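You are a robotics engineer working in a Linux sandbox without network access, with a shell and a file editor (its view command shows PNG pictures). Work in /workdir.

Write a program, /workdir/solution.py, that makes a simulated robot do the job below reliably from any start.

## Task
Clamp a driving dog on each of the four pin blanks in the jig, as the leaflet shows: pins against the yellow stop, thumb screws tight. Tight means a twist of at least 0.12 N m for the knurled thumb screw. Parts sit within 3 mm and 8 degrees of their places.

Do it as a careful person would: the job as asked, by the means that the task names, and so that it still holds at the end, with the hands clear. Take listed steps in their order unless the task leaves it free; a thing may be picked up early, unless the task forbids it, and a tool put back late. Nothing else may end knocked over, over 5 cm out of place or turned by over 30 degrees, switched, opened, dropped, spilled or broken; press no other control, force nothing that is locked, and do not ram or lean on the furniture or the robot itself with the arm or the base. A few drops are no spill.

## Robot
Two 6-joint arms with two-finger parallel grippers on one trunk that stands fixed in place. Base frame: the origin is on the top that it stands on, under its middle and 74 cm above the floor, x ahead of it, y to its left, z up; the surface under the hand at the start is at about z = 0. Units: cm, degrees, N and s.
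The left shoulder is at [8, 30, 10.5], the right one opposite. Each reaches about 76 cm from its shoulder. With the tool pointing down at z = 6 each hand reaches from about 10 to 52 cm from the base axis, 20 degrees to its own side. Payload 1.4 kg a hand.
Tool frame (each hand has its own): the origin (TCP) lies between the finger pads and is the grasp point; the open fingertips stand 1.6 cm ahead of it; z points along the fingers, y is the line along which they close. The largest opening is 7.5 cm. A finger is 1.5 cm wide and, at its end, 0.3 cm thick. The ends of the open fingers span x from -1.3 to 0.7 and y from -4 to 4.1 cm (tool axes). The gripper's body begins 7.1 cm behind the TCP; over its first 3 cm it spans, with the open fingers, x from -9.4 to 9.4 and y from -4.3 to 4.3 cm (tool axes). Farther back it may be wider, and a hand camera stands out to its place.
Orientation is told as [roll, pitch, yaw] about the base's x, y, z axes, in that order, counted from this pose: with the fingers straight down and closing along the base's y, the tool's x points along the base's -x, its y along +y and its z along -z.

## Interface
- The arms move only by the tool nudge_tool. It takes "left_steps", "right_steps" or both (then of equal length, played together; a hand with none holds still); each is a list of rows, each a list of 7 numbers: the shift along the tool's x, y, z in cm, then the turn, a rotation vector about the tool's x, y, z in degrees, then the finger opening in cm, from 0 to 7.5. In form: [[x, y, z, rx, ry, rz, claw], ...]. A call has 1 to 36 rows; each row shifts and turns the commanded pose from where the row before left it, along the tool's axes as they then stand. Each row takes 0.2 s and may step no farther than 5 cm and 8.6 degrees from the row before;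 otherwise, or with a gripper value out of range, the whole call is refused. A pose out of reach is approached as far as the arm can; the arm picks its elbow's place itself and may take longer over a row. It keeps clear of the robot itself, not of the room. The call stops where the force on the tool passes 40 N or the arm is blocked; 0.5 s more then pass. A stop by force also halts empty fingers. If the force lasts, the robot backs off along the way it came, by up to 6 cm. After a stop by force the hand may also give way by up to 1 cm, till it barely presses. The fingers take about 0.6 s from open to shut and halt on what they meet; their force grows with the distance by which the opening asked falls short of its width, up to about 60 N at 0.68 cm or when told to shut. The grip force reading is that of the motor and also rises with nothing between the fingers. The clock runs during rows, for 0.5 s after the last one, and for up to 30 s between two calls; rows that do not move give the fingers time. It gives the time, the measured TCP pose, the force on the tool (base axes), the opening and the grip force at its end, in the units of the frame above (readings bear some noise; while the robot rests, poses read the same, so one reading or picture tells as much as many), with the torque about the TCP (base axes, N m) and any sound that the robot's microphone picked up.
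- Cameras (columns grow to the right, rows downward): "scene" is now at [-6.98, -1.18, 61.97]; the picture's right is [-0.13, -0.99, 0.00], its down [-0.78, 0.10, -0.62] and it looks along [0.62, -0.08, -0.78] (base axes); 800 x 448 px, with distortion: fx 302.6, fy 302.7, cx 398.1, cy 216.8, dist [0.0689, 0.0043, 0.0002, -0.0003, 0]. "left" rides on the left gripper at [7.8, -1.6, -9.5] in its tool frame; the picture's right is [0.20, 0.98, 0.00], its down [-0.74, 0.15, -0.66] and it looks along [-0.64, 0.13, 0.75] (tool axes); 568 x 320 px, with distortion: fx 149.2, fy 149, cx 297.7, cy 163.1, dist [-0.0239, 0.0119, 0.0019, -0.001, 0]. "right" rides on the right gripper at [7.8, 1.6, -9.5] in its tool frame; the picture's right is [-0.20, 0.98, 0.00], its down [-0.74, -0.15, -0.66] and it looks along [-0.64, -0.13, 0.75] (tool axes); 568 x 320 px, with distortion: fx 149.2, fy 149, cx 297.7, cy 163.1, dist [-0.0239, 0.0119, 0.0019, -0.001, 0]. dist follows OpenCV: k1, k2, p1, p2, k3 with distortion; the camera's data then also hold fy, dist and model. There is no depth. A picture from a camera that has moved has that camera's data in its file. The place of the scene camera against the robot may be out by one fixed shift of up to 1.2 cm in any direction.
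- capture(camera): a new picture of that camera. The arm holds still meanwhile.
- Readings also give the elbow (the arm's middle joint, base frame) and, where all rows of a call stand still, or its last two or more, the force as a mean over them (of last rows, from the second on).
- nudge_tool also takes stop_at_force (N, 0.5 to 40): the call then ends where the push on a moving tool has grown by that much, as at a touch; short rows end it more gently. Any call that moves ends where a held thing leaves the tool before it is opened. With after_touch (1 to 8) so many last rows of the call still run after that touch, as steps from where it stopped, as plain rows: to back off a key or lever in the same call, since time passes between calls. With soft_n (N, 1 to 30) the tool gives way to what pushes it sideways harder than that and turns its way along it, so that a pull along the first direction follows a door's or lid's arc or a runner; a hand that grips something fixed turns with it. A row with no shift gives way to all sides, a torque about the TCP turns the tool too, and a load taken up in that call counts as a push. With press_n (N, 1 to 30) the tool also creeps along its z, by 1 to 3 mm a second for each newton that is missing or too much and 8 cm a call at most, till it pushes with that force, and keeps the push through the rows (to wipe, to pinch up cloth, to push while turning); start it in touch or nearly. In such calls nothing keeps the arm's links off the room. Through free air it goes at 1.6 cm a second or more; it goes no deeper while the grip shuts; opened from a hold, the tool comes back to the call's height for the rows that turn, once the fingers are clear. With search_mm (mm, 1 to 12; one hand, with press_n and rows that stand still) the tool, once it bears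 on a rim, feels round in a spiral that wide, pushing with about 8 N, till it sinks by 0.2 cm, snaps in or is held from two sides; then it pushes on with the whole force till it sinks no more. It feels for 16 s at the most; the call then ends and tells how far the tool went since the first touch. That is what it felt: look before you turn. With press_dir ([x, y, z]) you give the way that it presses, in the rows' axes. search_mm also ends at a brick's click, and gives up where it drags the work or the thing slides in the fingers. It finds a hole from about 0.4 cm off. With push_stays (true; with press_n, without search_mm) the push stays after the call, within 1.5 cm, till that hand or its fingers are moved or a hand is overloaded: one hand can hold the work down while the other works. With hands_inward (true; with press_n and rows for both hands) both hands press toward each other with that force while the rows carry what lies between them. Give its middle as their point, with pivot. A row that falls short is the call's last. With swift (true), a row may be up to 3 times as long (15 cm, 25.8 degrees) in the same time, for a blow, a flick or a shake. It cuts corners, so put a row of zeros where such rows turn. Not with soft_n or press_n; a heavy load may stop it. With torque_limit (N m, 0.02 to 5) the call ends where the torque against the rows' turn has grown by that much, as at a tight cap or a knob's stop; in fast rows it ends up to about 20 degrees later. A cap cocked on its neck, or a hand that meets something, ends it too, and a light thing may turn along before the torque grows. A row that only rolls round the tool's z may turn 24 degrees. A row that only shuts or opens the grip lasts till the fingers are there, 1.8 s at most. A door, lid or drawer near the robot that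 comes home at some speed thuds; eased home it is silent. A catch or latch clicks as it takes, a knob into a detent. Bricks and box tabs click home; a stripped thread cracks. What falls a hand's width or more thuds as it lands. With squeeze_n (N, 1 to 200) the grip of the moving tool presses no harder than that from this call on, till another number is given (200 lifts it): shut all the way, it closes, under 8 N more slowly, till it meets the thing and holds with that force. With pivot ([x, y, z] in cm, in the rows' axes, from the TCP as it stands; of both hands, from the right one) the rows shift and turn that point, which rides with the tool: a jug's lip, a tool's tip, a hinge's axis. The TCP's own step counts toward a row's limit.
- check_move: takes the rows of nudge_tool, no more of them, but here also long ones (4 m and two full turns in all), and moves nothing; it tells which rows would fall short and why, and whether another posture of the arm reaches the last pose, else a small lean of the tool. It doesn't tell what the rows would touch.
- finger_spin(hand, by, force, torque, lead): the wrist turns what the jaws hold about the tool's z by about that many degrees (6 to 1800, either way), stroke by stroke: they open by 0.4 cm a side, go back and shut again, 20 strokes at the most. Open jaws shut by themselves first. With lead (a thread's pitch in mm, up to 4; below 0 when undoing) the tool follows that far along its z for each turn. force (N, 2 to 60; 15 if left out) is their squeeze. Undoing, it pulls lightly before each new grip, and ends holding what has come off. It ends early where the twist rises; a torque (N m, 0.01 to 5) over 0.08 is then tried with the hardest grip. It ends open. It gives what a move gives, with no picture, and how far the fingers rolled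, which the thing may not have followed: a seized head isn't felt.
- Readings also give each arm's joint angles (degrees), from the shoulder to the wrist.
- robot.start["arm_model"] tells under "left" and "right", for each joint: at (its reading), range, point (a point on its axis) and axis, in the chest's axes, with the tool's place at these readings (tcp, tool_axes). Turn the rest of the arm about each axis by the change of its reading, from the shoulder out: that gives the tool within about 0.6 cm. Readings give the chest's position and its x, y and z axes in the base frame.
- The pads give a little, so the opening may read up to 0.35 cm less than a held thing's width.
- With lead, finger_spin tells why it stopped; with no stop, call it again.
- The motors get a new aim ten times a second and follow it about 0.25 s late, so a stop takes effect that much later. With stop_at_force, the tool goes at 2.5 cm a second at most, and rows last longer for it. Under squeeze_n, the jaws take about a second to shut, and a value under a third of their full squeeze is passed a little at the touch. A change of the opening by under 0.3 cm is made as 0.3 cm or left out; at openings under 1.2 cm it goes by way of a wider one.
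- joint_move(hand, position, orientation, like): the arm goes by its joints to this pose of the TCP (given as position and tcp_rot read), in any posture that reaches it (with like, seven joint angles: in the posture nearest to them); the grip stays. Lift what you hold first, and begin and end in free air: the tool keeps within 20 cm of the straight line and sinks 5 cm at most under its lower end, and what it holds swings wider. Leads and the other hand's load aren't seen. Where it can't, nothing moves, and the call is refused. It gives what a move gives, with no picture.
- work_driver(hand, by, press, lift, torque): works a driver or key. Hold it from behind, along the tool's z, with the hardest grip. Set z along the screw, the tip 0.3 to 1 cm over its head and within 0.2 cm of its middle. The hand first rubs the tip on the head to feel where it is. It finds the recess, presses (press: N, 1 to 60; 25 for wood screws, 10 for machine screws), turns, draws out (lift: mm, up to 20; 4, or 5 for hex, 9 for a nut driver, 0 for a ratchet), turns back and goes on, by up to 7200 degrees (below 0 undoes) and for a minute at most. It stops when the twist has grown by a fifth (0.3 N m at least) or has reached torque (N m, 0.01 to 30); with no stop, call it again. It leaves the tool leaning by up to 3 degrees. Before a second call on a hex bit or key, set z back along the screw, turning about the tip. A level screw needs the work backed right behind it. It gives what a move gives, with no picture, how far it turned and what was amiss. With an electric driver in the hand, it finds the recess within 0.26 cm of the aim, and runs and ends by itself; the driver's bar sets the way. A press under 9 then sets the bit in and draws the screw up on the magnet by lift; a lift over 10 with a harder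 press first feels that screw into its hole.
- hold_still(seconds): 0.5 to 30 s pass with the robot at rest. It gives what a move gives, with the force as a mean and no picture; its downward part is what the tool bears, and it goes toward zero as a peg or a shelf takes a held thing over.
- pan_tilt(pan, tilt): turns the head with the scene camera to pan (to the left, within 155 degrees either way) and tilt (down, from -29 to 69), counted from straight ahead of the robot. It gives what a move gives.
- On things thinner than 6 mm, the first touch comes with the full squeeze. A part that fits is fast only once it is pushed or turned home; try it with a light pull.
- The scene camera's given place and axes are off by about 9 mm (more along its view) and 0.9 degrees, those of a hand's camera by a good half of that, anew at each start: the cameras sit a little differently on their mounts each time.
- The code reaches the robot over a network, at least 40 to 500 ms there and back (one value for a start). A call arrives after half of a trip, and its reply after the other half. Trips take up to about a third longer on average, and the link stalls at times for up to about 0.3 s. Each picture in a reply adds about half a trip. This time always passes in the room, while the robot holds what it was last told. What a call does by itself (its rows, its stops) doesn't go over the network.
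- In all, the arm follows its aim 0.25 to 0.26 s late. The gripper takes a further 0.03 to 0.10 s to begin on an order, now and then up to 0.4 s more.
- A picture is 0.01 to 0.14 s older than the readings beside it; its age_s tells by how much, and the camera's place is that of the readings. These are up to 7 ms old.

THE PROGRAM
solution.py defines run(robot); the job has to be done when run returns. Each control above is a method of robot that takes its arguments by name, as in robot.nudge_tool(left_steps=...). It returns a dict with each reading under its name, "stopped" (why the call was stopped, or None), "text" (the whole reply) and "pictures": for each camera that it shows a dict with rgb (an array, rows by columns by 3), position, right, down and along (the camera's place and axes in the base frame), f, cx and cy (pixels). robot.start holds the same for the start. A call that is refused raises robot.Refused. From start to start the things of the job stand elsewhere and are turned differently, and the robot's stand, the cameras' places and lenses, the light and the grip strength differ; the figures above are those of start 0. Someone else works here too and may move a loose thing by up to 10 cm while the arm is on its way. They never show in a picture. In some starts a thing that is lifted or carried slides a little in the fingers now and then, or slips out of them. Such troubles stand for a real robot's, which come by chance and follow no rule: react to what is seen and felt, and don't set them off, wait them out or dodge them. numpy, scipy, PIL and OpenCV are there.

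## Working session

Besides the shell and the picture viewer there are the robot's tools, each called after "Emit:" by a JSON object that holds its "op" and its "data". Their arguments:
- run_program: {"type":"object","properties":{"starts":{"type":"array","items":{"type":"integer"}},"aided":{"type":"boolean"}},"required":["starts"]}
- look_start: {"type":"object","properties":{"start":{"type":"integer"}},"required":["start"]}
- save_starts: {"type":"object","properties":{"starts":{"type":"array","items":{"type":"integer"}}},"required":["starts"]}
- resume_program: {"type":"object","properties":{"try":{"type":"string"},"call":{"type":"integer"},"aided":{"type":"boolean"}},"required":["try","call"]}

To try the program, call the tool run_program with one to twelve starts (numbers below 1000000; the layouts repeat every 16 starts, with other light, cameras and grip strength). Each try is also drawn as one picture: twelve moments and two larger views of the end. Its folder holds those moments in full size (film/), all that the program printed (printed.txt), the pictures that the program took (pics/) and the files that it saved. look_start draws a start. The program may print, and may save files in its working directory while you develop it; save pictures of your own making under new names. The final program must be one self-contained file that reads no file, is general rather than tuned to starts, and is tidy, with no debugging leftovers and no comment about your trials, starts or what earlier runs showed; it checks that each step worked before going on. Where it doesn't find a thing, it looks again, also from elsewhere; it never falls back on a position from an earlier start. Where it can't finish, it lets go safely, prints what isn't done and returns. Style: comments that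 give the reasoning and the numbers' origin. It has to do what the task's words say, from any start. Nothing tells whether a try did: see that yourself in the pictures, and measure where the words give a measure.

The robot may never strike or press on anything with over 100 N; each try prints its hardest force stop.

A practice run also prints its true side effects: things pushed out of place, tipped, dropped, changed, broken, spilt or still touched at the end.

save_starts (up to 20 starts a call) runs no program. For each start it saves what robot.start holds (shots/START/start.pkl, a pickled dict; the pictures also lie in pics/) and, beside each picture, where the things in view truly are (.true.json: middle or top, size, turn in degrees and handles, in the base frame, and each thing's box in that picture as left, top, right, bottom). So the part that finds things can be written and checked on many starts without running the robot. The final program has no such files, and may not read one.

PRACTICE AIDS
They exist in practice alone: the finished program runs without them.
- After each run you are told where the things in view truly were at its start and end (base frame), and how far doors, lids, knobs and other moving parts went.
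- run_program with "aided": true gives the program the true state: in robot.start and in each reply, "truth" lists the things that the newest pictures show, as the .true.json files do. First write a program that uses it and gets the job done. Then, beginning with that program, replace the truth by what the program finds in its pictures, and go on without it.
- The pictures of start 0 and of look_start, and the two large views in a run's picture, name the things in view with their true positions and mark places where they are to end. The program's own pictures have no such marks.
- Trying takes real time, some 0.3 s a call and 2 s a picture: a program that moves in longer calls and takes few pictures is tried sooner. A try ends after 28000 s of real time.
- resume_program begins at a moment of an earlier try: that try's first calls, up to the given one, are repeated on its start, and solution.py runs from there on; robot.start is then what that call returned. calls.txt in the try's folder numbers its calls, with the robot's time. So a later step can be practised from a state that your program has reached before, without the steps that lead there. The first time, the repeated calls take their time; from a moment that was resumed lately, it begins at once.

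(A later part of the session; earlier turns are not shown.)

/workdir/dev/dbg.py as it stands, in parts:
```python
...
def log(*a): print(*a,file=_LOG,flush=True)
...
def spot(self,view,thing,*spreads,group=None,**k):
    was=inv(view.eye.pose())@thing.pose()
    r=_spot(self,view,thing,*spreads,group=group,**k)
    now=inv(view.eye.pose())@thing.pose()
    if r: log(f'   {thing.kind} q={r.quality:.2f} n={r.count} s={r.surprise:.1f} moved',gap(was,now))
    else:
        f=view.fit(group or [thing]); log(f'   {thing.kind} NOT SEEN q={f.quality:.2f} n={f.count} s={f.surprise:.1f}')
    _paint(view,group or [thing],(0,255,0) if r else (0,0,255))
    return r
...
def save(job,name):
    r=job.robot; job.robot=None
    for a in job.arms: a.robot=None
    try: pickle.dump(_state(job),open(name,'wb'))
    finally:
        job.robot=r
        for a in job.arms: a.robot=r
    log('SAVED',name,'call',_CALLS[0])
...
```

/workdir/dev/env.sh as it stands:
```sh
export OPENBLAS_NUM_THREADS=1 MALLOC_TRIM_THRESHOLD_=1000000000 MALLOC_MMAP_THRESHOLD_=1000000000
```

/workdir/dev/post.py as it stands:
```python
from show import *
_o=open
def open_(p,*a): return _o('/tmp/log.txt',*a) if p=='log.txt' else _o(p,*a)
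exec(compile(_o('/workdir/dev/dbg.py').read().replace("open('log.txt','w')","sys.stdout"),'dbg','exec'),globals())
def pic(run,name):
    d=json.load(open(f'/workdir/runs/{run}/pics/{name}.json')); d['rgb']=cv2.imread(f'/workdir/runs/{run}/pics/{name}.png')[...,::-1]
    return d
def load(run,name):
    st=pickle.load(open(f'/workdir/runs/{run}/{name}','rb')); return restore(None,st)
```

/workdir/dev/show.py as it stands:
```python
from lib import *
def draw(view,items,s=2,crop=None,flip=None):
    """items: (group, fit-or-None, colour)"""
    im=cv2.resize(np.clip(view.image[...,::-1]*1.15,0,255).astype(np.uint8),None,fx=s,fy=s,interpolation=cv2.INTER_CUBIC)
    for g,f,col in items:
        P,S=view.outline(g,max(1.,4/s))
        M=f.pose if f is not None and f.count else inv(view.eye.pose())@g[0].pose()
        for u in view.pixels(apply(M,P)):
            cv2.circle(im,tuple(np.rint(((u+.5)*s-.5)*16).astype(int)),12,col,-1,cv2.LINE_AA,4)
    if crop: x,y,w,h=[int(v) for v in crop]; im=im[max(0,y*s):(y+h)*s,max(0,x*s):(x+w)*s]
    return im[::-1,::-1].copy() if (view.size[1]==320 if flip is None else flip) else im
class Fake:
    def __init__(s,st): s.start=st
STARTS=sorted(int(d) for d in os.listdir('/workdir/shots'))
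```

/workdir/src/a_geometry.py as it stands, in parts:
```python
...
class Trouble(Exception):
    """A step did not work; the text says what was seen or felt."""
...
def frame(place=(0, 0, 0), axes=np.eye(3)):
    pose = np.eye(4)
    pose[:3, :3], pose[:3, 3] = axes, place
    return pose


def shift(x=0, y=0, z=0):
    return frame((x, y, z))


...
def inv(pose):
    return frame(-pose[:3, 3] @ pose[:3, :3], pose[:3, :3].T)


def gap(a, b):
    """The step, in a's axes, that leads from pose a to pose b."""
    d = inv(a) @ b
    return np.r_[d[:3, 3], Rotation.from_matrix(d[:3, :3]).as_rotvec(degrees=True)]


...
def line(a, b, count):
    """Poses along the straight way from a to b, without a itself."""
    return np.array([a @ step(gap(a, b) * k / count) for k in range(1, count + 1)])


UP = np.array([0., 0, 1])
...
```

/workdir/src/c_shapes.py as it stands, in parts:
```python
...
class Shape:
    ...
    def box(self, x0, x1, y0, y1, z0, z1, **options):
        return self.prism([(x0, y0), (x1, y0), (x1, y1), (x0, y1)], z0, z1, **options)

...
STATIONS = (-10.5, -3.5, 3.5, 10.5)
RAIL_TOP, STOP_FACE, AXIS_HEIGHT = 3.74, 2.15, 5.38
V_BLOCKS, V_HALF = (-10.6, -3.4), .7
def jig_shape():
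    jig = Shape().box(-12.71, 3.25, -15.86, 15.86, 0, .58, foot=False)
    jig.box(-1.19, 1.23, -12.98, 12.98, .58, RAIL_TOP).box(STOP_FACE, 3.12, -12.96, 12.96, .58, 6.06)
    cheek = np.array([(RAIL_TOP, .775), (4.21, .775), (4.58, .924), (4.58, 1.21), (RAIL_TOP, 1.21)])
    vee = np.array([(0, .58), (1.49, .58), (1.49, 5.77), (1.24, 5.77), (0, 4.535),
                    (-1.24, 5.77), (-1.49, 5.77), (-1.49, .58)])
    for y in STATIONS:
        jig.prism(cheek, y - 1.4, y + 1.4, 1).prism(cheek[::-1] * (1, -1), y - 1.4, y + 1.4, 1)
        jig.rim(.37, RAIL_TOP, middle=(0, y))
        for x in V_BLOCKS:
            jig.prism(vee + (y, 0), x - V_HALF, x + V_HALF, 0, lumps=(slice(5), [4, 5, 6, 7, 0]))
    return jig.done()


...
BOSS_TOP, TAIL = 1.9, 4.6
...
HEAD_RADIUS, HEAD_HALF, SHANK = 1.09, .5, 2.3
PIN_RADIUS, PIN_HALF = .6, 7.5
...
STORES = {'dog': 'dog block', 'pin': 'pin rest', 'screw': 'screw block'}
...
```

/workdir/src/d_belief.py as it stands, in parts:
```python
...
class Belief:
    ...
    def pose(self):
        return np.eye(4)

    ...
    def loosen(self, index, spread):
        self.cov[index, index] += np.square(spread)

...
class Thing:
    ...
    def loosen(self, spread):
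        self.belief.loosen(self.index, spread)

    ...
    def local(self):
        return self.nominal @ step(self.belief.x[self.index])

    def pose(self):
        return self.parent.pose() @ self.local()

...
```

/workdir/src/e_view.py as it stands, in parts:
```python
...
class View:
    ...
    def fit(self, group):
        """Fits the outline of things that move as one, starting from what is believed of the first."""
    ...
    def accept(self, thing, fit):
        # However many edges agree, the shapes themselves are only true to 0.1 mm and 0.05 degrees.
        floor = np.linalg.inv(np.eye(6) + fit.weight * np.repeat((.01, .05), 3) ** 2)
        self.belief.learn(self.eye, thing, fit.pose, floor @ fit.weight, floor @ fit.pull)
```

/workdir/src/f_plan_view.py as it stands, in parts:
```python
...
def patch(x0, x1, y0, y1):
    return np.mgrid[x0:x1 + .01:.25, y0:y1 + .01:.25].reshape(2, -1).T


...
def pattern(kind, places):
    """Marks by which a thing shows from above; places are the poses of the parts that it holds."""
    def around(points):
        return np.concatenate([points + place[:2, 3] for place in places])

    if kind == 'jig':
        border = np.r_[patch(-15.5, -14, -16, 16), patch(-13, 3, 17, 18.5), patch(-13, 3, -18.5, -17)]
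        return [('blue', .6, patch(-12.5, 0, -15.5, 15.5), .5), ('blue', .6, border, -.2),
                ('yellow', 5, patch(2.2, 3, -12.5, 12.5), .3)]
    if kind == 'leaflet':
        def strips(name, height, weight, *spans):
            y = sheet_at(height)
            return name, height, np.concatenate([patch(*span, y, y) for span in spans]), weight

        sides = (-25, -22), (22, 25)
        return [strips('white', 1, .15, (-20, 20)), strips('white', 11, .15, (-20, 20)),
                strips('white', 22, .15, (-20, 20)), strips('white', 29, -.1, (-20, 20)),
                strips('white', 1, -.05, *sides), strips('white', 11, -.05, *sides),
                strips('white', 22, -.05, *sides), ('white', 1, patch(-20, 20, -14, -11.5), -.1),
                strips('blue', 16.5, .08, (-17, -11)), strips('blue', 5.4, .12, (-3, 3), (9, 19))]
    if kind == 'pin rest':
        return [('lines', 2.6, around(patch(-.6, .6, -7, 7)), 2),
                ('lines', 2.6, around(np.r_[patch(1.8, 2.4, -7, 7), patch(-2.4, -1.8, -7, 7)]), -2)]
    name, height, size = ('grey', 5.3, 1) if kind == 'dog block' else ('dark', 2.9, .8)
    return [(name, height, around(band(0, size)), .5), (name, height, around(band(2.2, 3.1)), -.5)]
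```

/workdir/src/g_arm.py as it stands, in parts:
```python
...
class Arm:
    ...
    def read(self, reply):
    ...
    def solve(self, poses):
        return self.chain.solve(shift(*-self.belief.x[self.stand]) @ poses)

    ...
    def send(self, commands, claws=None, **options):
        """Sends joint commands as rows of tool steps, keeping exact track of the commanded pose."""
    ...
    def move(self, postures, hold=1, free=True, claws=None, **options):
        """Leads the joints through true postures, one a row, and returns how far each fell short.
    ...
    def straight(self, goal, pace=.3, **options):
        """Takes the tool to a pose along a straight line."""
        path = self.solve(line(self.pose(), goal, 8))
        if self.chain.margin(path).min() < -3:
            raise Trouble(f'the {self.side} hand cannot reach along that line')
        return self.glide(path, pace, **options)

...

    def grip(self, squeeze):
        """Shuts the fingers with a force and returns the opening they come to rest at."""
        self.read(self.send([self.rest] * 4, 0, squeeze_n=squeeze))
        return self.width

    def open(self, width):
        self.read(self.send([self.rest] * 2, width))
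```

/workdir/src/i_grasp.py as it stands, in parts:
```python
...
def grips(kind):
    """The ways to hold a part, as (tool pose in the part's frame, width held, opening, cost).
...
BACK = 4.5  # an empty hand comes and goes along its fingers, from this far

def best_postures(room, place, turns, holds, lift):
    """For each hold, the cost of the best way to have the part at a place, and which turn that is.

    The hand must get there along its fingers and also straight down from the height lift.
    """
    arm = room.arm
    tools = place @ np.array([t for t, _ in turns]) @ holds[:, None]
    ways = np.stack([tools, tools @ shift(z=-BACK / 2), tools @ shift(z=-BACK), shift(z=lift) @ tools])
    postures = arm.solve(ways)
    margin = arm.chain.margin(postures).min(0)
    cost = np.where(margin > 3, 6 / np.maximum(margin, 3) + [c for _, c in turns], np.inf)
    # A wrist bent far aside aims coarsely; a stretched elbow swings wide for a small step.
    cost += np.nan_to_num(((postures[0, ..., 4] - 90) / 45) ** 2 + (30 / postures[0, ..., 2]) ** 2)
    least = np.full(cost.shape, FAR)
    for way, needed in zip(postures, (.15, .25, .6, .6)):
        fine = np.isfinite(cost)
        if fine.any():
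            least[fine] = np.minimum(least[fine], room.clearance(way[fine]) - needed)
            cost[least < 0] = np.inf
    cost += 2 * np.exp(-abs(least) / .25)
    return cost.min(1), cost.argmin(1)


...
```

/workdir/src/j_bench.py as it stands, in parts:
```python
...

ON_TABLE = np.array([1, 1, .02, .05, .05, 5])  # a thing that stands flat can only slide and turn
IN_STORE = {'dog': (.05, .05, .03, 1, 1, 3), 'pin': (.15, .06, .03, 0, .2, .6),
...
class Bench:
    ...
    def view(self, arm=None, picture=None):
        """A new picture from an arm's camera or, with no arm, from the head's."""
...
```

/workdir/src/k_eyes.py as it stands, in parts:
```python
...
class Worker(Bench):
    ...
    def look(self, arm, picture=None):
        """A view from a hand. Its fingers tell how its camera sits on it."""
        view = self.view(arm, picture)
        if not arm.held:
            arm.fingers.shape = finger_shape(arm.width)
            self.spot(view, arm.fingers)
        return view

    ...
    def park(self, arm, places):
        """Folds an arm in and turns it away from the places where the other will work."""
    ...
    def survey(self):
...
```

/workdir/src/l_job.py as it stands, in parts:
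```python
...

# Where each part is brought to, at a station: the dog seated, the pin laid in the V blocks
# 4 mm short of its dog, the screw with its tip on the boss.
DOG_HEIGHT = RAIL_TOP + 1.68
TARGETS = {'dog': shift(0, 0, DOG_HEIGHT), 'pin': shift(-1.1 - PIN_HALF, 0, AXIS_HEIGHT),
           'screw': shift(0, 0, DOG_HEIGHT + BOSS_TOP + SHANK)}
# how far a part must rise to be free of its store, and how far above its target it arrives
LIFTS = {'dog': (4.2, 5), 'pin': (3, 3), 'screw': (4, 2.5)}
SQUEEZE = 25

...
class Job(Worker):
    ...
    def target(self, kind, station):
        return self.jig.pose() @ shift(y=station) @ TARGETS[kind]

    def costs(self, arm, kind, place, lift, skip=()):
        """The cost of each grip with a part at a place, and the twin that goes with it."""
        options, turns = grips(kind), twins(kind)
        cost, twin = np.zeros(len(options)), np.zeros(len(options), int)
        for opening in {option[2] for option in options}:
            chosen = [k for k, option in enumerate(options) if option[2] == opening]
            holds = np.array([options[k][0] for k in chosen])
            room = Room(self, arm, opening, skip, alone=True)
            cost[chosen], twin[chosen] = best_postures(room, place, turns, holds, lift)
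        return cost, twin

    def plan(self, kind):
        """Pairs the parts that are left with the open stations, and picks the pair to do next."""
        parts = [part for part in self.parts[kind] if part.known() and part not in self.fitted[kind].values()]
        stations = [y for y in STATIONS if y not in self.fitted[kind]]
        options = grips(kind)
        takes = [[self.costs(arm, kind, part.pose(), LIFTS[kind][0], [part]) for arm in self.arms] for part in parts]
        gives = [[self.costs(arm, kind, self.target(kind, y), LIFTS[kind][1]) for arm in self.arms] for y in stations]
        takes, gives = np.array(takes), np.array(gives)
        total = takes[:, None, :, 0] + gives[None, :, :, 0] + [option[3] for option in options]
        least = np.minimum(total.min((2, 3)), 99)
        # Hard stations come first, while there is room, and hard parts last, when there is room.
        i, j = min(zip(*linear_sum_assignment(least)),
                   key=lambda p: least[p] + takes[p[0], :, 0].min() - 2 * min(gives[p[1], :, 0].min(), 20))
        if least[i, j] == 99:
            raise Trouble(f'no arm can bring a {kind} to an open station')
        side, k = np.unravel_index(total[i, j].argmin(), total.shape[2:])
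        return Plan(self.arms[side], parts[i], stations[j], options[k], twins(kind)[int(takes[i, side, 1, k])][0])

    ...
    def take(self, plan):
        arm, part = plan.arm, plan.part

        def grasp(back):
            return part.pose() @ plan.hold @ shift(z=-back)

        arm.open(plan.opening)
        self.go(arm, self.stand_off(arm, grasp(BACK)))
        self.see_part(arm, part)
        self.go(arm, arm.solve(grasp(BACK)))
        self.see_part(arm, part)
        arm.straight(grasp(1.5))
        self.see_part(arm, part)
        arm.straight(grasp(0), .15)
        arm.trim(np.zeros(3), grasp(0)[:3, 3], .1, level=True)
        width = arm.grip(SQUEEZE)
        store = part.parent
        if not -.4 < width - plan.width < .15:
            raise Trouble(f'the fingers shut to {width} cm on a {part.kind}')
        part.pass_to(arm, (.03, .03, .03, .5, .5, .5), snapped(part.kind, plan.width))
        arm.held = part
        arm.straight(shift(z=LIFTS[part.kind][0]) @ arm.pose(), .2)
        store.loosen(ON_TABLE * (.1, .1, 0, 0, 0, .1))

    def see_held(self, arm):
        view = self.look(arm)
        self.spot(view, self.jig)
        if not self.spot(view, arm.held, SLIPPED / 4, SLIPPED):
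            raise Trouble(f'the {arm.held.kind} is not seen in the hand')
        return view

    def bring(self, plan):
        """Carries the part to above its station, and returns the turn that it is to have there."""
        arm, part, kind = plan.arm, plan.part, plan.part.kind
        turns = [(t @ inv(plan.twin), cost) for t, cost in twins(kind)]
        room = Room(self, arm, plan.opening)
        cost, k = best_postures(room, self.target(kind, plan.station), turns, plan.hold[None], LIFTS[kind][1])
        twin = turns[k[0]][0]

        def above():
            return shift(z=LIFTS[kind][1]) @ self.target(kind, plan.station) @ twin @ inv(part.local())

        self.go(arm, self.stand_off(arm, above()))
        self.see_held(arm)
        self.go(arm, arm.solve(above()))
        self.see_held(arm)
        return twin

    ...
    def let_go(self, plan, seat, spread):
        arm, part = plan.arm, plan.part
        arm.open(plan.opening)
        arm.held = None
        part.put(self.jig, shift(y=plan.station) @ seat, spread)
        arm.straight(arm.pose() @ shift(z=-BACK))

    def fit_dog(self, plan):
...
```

View /tmp/a.jpg

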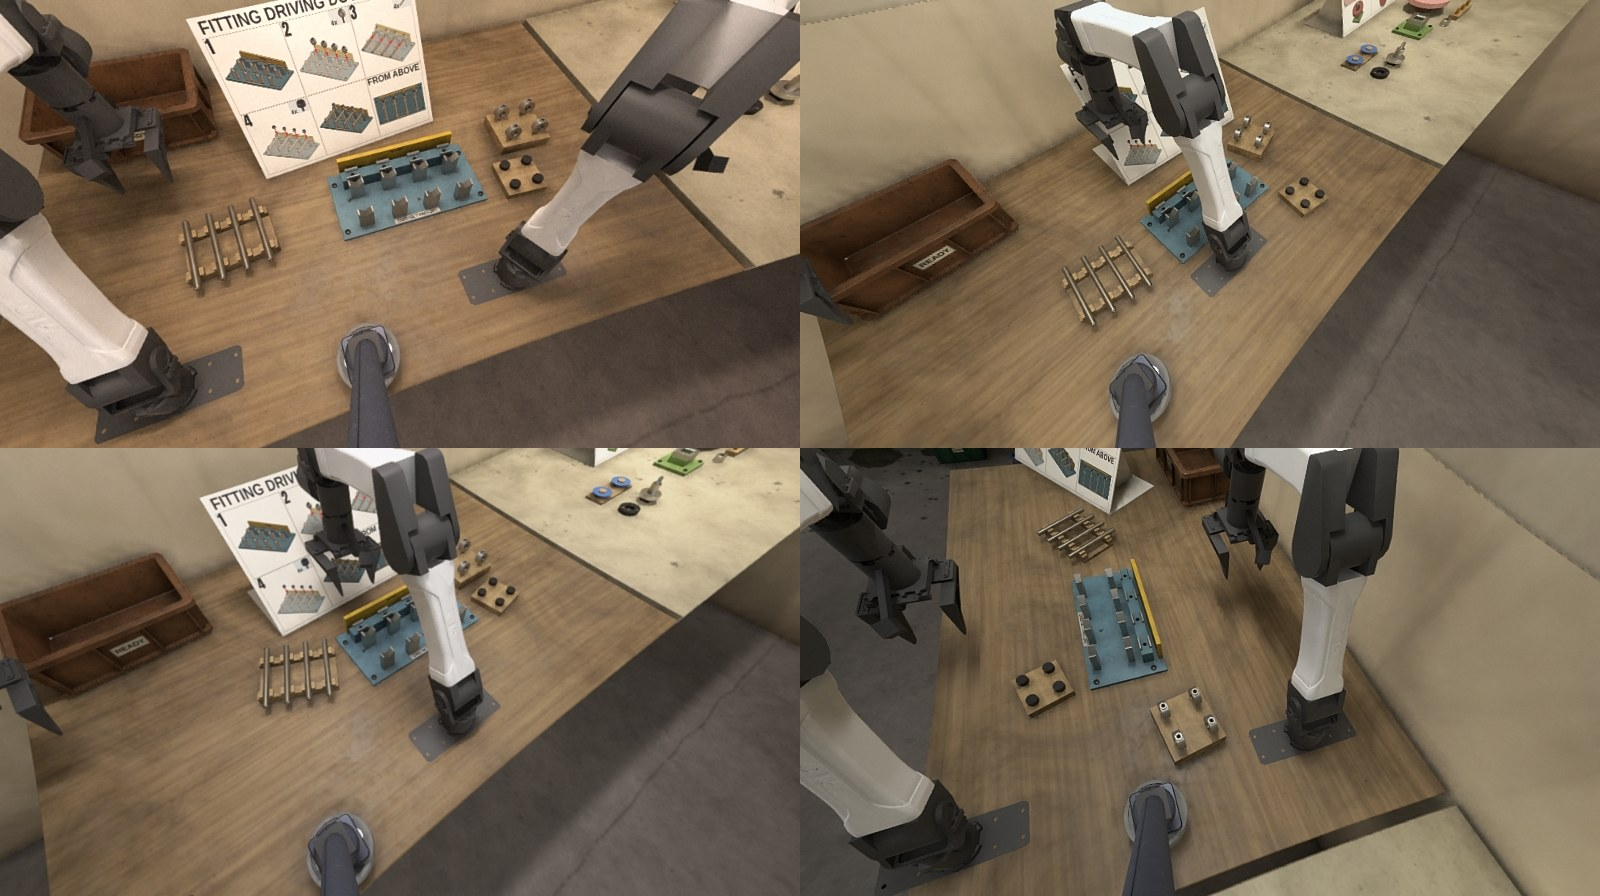

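```bash
cd /workdir && . dev/env.sh && tail -3 runs/010_start4/calls.txt | cut -c1-200; cd dev; python - <<'E'
from post import *
j=load('010_start4','dogs.pkl'); a=j.arms[1]
p=pic('010_start4','124_right')
print(p.keys())
v=j.view(a,p)
print(j.jig.pose()[:3,3])
for y,d in j.fitted['dog'].items():
    d.loosen([.0,.0,.3,0,0,0]); f=v.fit([d]); 
    if f.count: v.accept(d,f); print(y,f.quality,f.count,gap(shift(y=y),d.local()))
im=draw(v,[([j.jig],None,(0,255,0))]+[([d],None,(0,0,255)) for d in j.fitted['dog'].values()],6,(200,0,200,200))
cv2.imwrite('/tmp/b.jpg',im)
E
```

```text
98 189.1 s nudge_tool
99 191.3 s nudge_tool
100 191.6 s capture
dict_keys(['position', 'right', 'down', 'along', 'f', 'cx', 'cy', 'fy', 'dist', 'model', 'age_s', 'rgb'])
-- view 1 right call 100 [ 36.21 -13.71  11.76]
[ 35.97 -16.41   0.11]
10.5 0.40753594 14 [ 0.02 -0.01  5.35  0.21 -0.1  -0.29]
-3.5 0.6608289 96 [ 0.03 -0.02  5.22  0.02  0.08 -0.76]
3.5 0.5822042 61 [ 0.03 -0.02  5.31  0.47 -0.21 -0.6 ]
```

View /tmp/b.jpg

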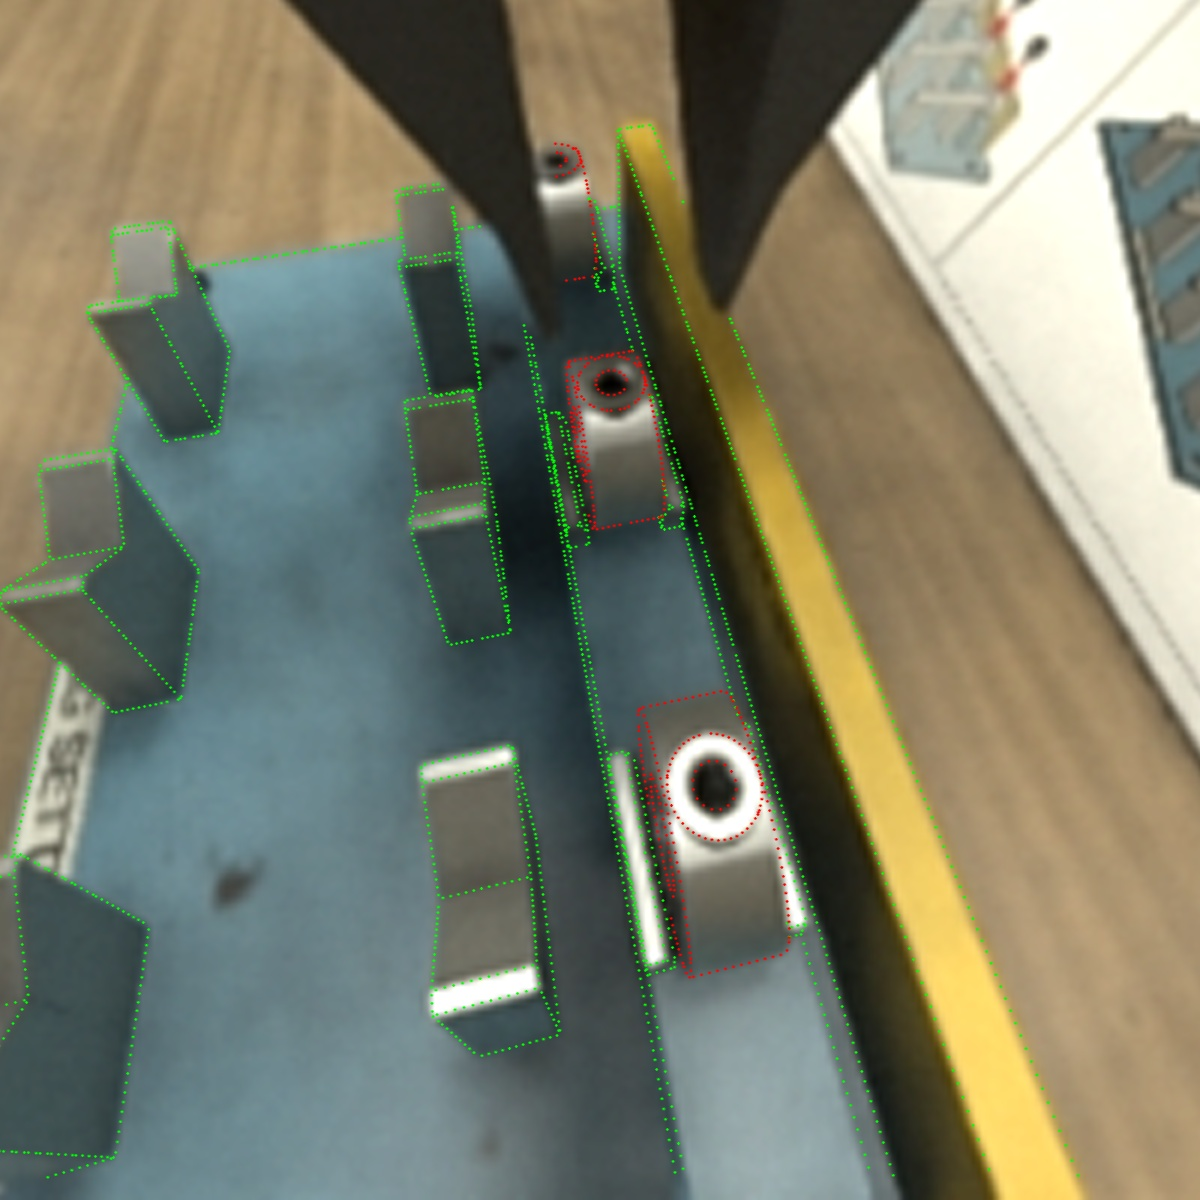

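```bash
cd /workdir && . dev/env.sh && python - <<'E'
import re
def sub(f,a,b,n=1):
    s=open(f).read(); assert a in s,(f,a); open(f,'w').write(s.replace(a,b) if n==0 else s.replace(a,b,n))
f='src/c_shapes.py'
sub(f,'3.74, 2.15, 5.38','4.02, 2.15, 5.64')
sub(f,'''15.86, 0, .58, foot=False)
    jig.box(-1.19, 1.23, -12.98, 12.98, .58, RAIL_TOP).box(STOP_FACE, 3.12, -12.96, 12.96, .58, 6.06)
    cheek = np.array([(RAIL_TOP, .775), (4.21, .775), (4.58, .924), (4.58, 1.21), (RAIL_TOP, 1.21)])
    vee = np.array([(0, .58), (1.49, .58), (1.49, 5.77), (1.24, 5.77), (0, 4.535),
                    (-1.24, 5.77), (-1.49, 5.77), (-1.49, .58)])''','''15.86, 0, .86, foot=False)
    jig.box(-1.19, 1.23, -12.98, 12.98, .86, RAIL_TOP).box(STOP_FACE, 3.12, -12.96, 12.96, .86, 6.34)
    cheek = np.array([(RAIL_TOP, .775), (4.49, .775), (4.86, .924), (4.86, 1.21), (RAIL_TOP, 1.21)])
    vee = np.array([(0, .86), (1.49, .86), (1.49, 6.05), (1.24, 6.05), (0, 4.815),
                    (-1.24, 6.05), (-1.49, 6.05), (-1.49, .86)])''')
sub('src/f_plan_view.py',"('blue', .6, patch(-12.5, 0, -15.5, 15.5), .5), ('blue', .6, border, -.2)","('blue', .9, patch(-12.5, 0, -15.5, 15.5), .5), ('blue', .9, border, -.2)")
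sub('src/f_plan_view.py',"('yellow', 5, ","('yellow', 5.3, ")
sub('src/j_bench.py',"[1, 1, .02, .05, .05, 5]","[1, 1, .05, .05, .05, 5]")
f='src/i_grasp.py'
sub(f,'def best_postures(room, place, turns, holds, lift):','def best_postures(room, place, turns, holds, path):')
sub(f,"    The hand must get there along its fingers and also straight down from the height lift.","    The hand must get there along its fingers, and also have room at each of the shifts in path.")
sub(f,"    ways = np.stack([tools, tools @ shift(z=-BACK / 2), tools @ shift(z=-BACK), shift(z=lift) @ tools])\n    postures = arm.solve(ways)",
 "    ways = [tools, tools @ shift(z=-BACK / 2), tools @ shift(z=-BACK)] + [frame(way) @ tools for way in path]\n    postures = arm.solve(np.array(ways))")
sub(f,"zip(postures, (.15, .25, .6, .6))","zip(postures, [.15, .25, .6] + [.15 + way[2] / 10 for way in path])")
E
cat > dev/edit.py <<'E'
def sub(f,a,b,n=1):
    f='/workdir/src/'+f if '/' not in f else f
    s=open(f).read(); assert a in s,(f,a); open(f,'w').write(s.replace(a,b) if n==0 else s.replace(a,b,n))
E
cd dev; python - <<'E'
from edit import sub
f='l_job.py'
sub(f,'''# Where each part is brought to, at a station: the dog seated, the pin laid in the V blocks
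# 4 mm short of its dog, the screw with its tip on the boss.
DOG_HEIGHT = RAIL_TOP + 1.68
TARGETS = {'dog': shift(0, 0, DOG_HEIGHT), 'pin': shift(-1.1 - PIN_HALF, 0, AXIS_HEIGHT),
           'screw': shift(0, 0, DOG_HEIGHT + BOSS_TOP + SHANK)}
# how far a part must rise to be free of its store, and how far above its target it arrives
LIFTS = {'dog': (4.2, 5), 'pin': (3, 3), 'screw': (4, 2.5)}
''','''# Where the hand leaves each part at a station: the dog seated, the pin against the stop, the
# screw with its tip on the boss.
TARGETS = {'dog': shift(0, 0, AXIS_HEIGHT), 'pin': shift(STOP_FACE - PIN_HALF, 0, AXIS_HEIGHT),
           'screw': shift(0, 0, AXIS_HEIGHT + BOSS_TOP + SHANK)}
# The way there, counted backward from the target. A pin is laid down 4 mm short of its dog.
SLIDE = STOP_FACE + 1.1
WAYS_IN = {'dog': [(0, 0, 5)], 'pin': [(-SLIDE, 0, 0), (-SLIDE, 0, 3)], 'screw': [(0, 0, 2.5)]}
LIFTS = {'dog': 4.2, 'pin': 3, 'screw': 4}  # how far a part must rise to be free of its store
''')
sub(f,"    def costs(self, arm, kind, place, lift, skip=()):","    def way_in(self, kind):\n        return WAYS_IN[kind] @ self.jig.pose()[:3, :3].T\n\n    def costs(self, arm, kind, place, path, skip=()):")
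sub(f,"holds, lift)","holds, path)")
sub(f,"LIFTS[kind][0], [part])","[LIFTS[kind] * UP], [part])")
sub(f,"y), LIFTS[kind][1])","y), self.way_in(kind))")
sub(f,"LIFTS[part.kind][0]","LIFTS[part.kind]")
sub(f,"plan.hold[None], LIFTS[kind][1])","plan.hold[None], self.way_in(kind))")
sub(f,"shift(z=LIFTS[kind][1]) @ self.target","frame(self.way_in(kind)[-1]) @ self.target")
sub(f,'''        arm.open(plan.opening)
        arm.held = None''','''        arm.relax()
        arm.open(plan.opening)
        arm.held = None''')
s=open('/workdir/src/l_job.py').read().rstrip()+'''

    def fit_pin(self, plan):
        arm, pin = plan.arm, plan.part
        self.take(plan)
        twin = self.bring(plan)

        def at(short, height):
            return self.target('pin', plan.station) @ shift(-short, 0, height) @ twin @ inv(pin.local())

        arm.straight(at(SLIDE, .7), .2)
        self.see_held(arm)
        arm.straight(at(SLIDE, -.25), .1, free=False)
        self.see_held(arm)
        arm.move(arm.solve(line(at(SLIDE, -.25), at(-.4, -.25), 10)), hold=2, free=False)
        self.see_held(arm)
        self.let_go(plan, TARGETS['pin'] @ shift(-.1), (.2, .02, .02, 0, .1, .1))
        view = self.look(arm)
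        self.spot(view, self.jig)
        if not self.spot(view, pin):
            raise Trouble('the pin is not seen in its place')
        self.fitted['pin'][plan.station] = pin


'''
open('/workdir/src/l_job.py','w').write(s)
sub('g_arm.py','''    def grip(self, squeeze):''','''    def relax(self):
        """Takes the push off whatever the hand touches."""
        self.read(self.send([self.q + self.lead.mean(0)] * 2))

    def grip(self, squeeze):''')
sub('/workdir/dev/dbg.py',"    if r: log(f'   {thing.kind} q={r.quality:.2f} n={r.count} s={r.surprise:.1f} moved',gap(was,now))",
"    if r: log(f'   {thing.kind} q={r.quality:.2f} n={r.count} s={r.surprise:.1f} moved',gap(was,now),*(('in jig',(inv(self.jig.pose())@thing.pose())[:3,3],(inv(self.jig.pose())@thing.pose())[:3,2 if thing.kind=='screw' else 0]*57.3) if thing.kind in STORES and thing.parent not in self.stores.values() else ('z',thing.pose()[2,3].round(2))))")
E
cat > x2.py <<'E'
@guarded
def run(robot):
    job=Job(robot); job._start=robot.start
    job.survey()
    for k in range(4):
        plan=job.plan('dog')
        job.fit_dog(plan)
    save(job,'dogs.pkl')
    job.park(job.arms[1],[job.jig.pose()[:3,3],job.stores['pin'].pose()[:3,3]])
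    for k in range(4):
        plan=job.plan('pin')
        job.fit_pin(plan)
    job.park(job.arms[0],[job.jig.pose()[:3,3],job.stores['screw'].pose()[:3,3]])
    save(job,'pins.pkl')
E
cd ..; python dev/build.py dev/dbg.py dev/x2.py
```

```text
(no output)
```

Emit:
{"op": "run_program", "data": {"starts": [4]}}

```text
start 4: the program ran to its end; ended at 206 s after 109 calls; force stops 0; side effects: none; picture: runs/011_start4/film.png
truly, at the start (base frame, cm): tailed driving dog middle [33.3, -41.8, 3.7], turned -67.0 degrees; plain pin blank middle [31.5, 31.6, 2.6], turned -73.0 degrees; tailed driving dog middle [35.8, -47.7, 3.7], turned -67.0 degrees; plain pin blank middle [32.8, 27.6, 2.6], turned -73.0 degrees; tailed driving dog middle [39.2, -39.4, 3.7], turned -67.0 degrees; plain pin blank middle [34.0, 23.6, 2.6], turned -73.0 degrees; tailed driving dog middle [41.7, -45.3, 3.7], turned -67.0 degrees; plain pin blank middle [35.2, 19.6, 2.6], turned -73.0 degrees; knurled thumb screw middle [19.1, -38.8, 1.8], turned -80.0 degrees; knurled thumb screw middle [20.0, -43.9, 1.8], turned -80.0 degrees; knurled thumb screw middle [24.2, -37.9, 1.8], turned -80.0 degrees; knurled thumb screw middle [25.1, -43.0, 1.8], turned -80.0 degrees; pin rest middle [33.4, 25.6, 1.4], turned -73.0 degrees; screw block middle [22.1, -40.9, 0.9], turned -80.0 degrees; dog block middle [37.5, -43.5, 1.4], turned -67.0 degrees; brown crate middle [67.0, 35.5, 5.2], turned -87.0 degrees
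truly, at the end (base frame, cm): tailed driving dog middle [35.4, -27.5, 4.3], turned -90.0 degrees; plain pin blank middle [31.5, 31.6, 2.6], turned -73.0 degrees; tailed driving dog middle [35.4, -6.5, 4.3], turned 89.0 degrees; plain pin blank middle [32.8, 27.6, 2.6], turned -73.0 degrees; tailed driving dog middle [35.4, -20.5, 4.3], turned -90.0 degrees; plain pin blank middle [34.0, 23.6, 2.6], turned -73.0 degrees; tailed driving dog middle [35.4, -13.5, 4.3], turned 90.0 degrees; plain pin blank middle [35.2, 19.6, 2.6], turned -73.0 degrees; knurled thumb screw middle [19.1, -38.8, 1.8], turned -80.0 degrees; knurled thumb screw middle [20.0, -43.9, 1.8], turned -80.0 degrees; knurled thumb screw middle [24.2, -37.9, 1.8], turned -80.0 degrees; knurled thumb screw middle [25.1, -43.0, 1.8], turned -80.0 degrees; pin rest middle [33.4, 25.6, 1.4], turned -73.0 degrees; screw block middle [22.1, -40.9, 0.9], turned -80.0 degrees; dog block middle [37.5, -43.5, 1.4], turned -68.0 degrees; brown crate middle [67.0, 35.5, 5.2], turned -87.0 degrees
 recent call last):
  File "solution.py", line 1609, in run
    try: f(Spy(robot))
         ~^^^^^^^^^^^^
  File "solution.py", line 1624, in run
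    plan=job.plan('pin')
  File "solution.py", line 1530, in g
    r=f(self,*a,**k)
  File "solution.py", line 1390, in plan
    raise Trouble(f'no arm can bring a {kind} to an open station')
<run_path>.Trouble: no arm can bring a pin to an open station

calls 109 views 36 real 206 cpu 51
```

```bash
cd /workdir && . dev/env.sh && grep -E "ENTER|PLAN|jig q|NOT|TEXT|SAVED" runs/011_start4/log.txt | cut -c1-150; cd dev; python - <<'E'
from post import *
j=load('011_start4','dogs.pkl'); a=j.arms[0]
op=grips('pin')
for y in STATIONS:
  for path in ([],j.way_in('pin')[:1],j.way_in('pin')):
    c,t=j.costs(a,'pin',j.target('pin',y),path)
    print(y,len(path),np.isfinite(c).sum(),c.min(),sorted({round(op[k][0][0,3],1) for k in np.flatnonzero(np.isfinite(c))}))
E
```

```text
PLAN dog 3 -> -10.5 right w=1.38 hold [-0.  -0.2  1.2] z [ 0. -0. -1.]
   jig q=0.81 n=745 s=10.8 moved [ 0.21 -0.14 -0.17  0.2   0.44 -0.04] z 0.06
   jig q=0.87 n=858 s=4.1 moved [-0.08  0.   -0.    0.12  0.09  0.01] z 0.06
   jig q=0.86 n=903 s=1.1 moved [-0.01  0.01 -0.01  0.04  0.03  0.02] z 0.06
   jig q=0.84 n=902 s=2.5 moved [0.01 0.01 0.01 0.02 0.   0.  ] z 0.06
   jig q=0.84 n=899 s=1.9 moved [-0.    0.01  0.    0.02  0.01  0.  ] z 0.06
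   ENTER depth 0.53
   jig q=0.85 n=836 s=9.4 moved [ 0.01  0.04  0.01  0.07 -0.01  0.01] z 0.06
PLAN dog 1 -> 10.5 right w=1.38 hold [-0.   -0.35  1.16] z [ 0.05 -0.12 -0.99]
   jig q=0.76 n=751 s=16.0 moved [-0.13 -0.13  0.13  0.11  0.3   0.07] z 0.07
   jig q=0.81 n=830 s=9.9 moved [ 0.01 -0.02  0.01  0.11  0.14 -0.01] z 0.07
   jig q=0.81 n=850 s=18.0 moved [-0.03  0.02  0.    0.01  0.09  0.  ] z 0.07
   jig q=0.81 n=852 s=4.0 moved [ 0.01  0.01 -0.01  0.03  0.05  0.02] z 0.07
   jig q=0.80 n=854 s=12.3 moved [ 0.03 -0.    0.    0.02  0.01  0.07] z 0.07
   ENTER depth 0.47
   jig q=0.80 n=809 s=2.9 moved [-0.02  0.    0.    0.02  0.05  0.  ] z 0.07
PLAN dog 2 -> -3.5 right w=1.38 hold [-0.  -0.2  1.2] z [-0. -0. -1.]
   jig q=0.80 n=846 s=3.6 moved [ 0.04  0.11 -0.    0.09 -0.07  0.06] z 0.07
   jig q=0.83 n=944 s=6.3 moved [ 0.02 -0.02  0.    0.05 -0.04 -0.02] z 0.07
   jig q=0.81 n=977 s=9.4 moved [-0.   -0.02 -0.02  0.04  0.03 -0.03] z 0.07
   ENTER depth 0.73
   jig q=0.81 n=897 s=0.8 moved [-0.01 -0.   -0.01  0.01  0.02  0.  ] z 0.07
PLAN dog 0 -> 3.5 right w=1.38 hold [-0.   -0.35  1.16] z [ 0.05 -0.12 -0.99]
   jig q=0.77 n=818 s=3.9 moved [ 0.   -0.1   0.03 -0.08  0.02  0.07] z 0.08
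   jig q=0.81 n=903 s=1.4 moved [-0.   -0.01  0.02 -0.03  0.02  0.01] z 0.08
   jig q=0.84 n=920 s=6.0 moved [ 0.    0.01  0.02 -0.02 -0.    0.01] z 0.08
   jig q=0.82 n=927 s=6.6 moved [-0.01  0.01  0.01 -0.01  0.01  0.01] z 0.08
   ENTER depth 0.52
   jig q=0.79 n=906 s=0.5 moved [-0.   -0.01 -0.01 -0.    0.01 -0.01] z 0.08
SAVED dogs.pkl call 108
-10.5 0 29 2.2055986951552398 [np.float64(-3.3), np.float64(-3.2), np.float64(-2.6), np.float64(-2.5), np.float64(-1.9), np.float64(-1.8), np.float64(-1.7), np.float64(-1.1), np.float64(-1.0), np.float64(-0.2), np.float64(-0.1), np.float64(0.0), np.float64(0.1), np.float64(0.2), np.float64(0.5), np.float64(0.6), np.float64(0.8), np.float64(0.9), np.float64(1.0), np.float64(1.2), np.float64(1.3), np.float64(1.4), np.float64(1.5), np.float64(1.6), np.float64(1.9), np.float64(2.0), np.float64(2.2), np.float64(2.7)]
-10.5 1 0 inf []
-10.5 2 0 inf []
-3.5 0 46 1.1293823968462453 [np.float64(-3.5), np.float64(-3.4), np.float64(-3.3), np.float64(-3.2), np.float64(-3.1), np.float64(-3.0), np.float64(-2.9), np.float64(-2.8), np.float64(-2.7), np.float64(-2.6), np.float64(-2.5), np.float64(-2.4), np.float64(-2.2), np.float64(-2.1), np.float64(-2.0), np.float64(-1.9), np.float64(-1.8), np.float64(-1.7), np.float64(-1.6), np.float64(-1.5), np.float64(-1.4), np.float64(-1.3), np.float64(-1.2), np.float64(-1.1), np.float64(-1.0), np.float64(-0.8), np.float64(-0.6), np.float64(-0.1), np.float64(0.0), np.float64(0.1), np.float64(0.2), np.float64(0.3), np.float64(0.6), np.float64(0.8), np.float64(0.9), np.float64(1.0), np.float64(1.3), np.float64(1.4), np.float64(1.5), np.float64(1.6), np.float64(2.2), np.float64(2.3)]
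-3.5 1 0 inf []
-3.5 2 0 inf []
3.5 0 56 0.6867959266034318 [np.float64(-3.6), np.float64(-3.5), np.float64(-3.4), np.float64(-3.3), np.float64(-3.2), np.float64(-3.1), np.float64(-3.0), np.float64(-2.9), np.float64(-2.8), np.float64(-2.7), np.float64(-2.6), np.float64(-2.5), np.float64(-2.4), np.float64(-2.2), np.float64(-2.1), np.float64(-2.0), np.float64(-1.9), np.float64(-1.8), np.float64(-1.7), np.float64(-1.6), np.float64(-1.5), np.float64(-1.4), np.float64(-1.3), np.float64(-1.2), np.float64(-1.1), np.float64(-1.0), np.float64(-0.8), np.float64(-0.7), np.float64(-0.6), np.float64(0.0), np.float64(0.1), np.float64(0.2), np.float64(0.3), np.float64(0.8), np.float64(0.9), np.float64(1.0), np.float64(1.1), np.float64(1.4), np.float64(1.5), np.float64(1.6), np.float64(1.7), np.float64(2.2), np.float64(2.3)]
3.5 1 0 inf []
3.5 2 0 inf []
10.5 0 55 0.5235076044971101 [np.float64(-3.6), np.float64(-3.5), np.float64(-3.4), np.float64(-3.3), np.float64(-3.2), np.float64(-3.1), np.float64(-3.0), np.float64(-2.9), np.float64(-2.8), np.float64(-2.7), np.float64(-2.6), np.float64(-2.5), np.float64(-2.4), np.float64(-2.2), np.float64(-2.1), np.float64(-2.0), np.float64(-1.9), np.float64(-1.8), np.float64(-1.7), np.float64(-1.6), np.float64(-1.5), np.float64(-1.4), np.float64(-1.3), np.float64(-1.2), np.float64(-1.1), np.float64(-1.0), np.float64(-0.8), np.float64(-0.7), np.float64(-0.6), np.float64(0.0), np.float64(0.1), np.float64(0.2), np.float64(0.3), np.float64(0.8), np.float64(0.9), np.float64(1.0), np.float64(1.1), np.float64(1.5), np.float64(1.6), np.float64(1.7), np.float64(2.3)]
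10.5 1 0 inf []
10.5 2 0 inf []
```

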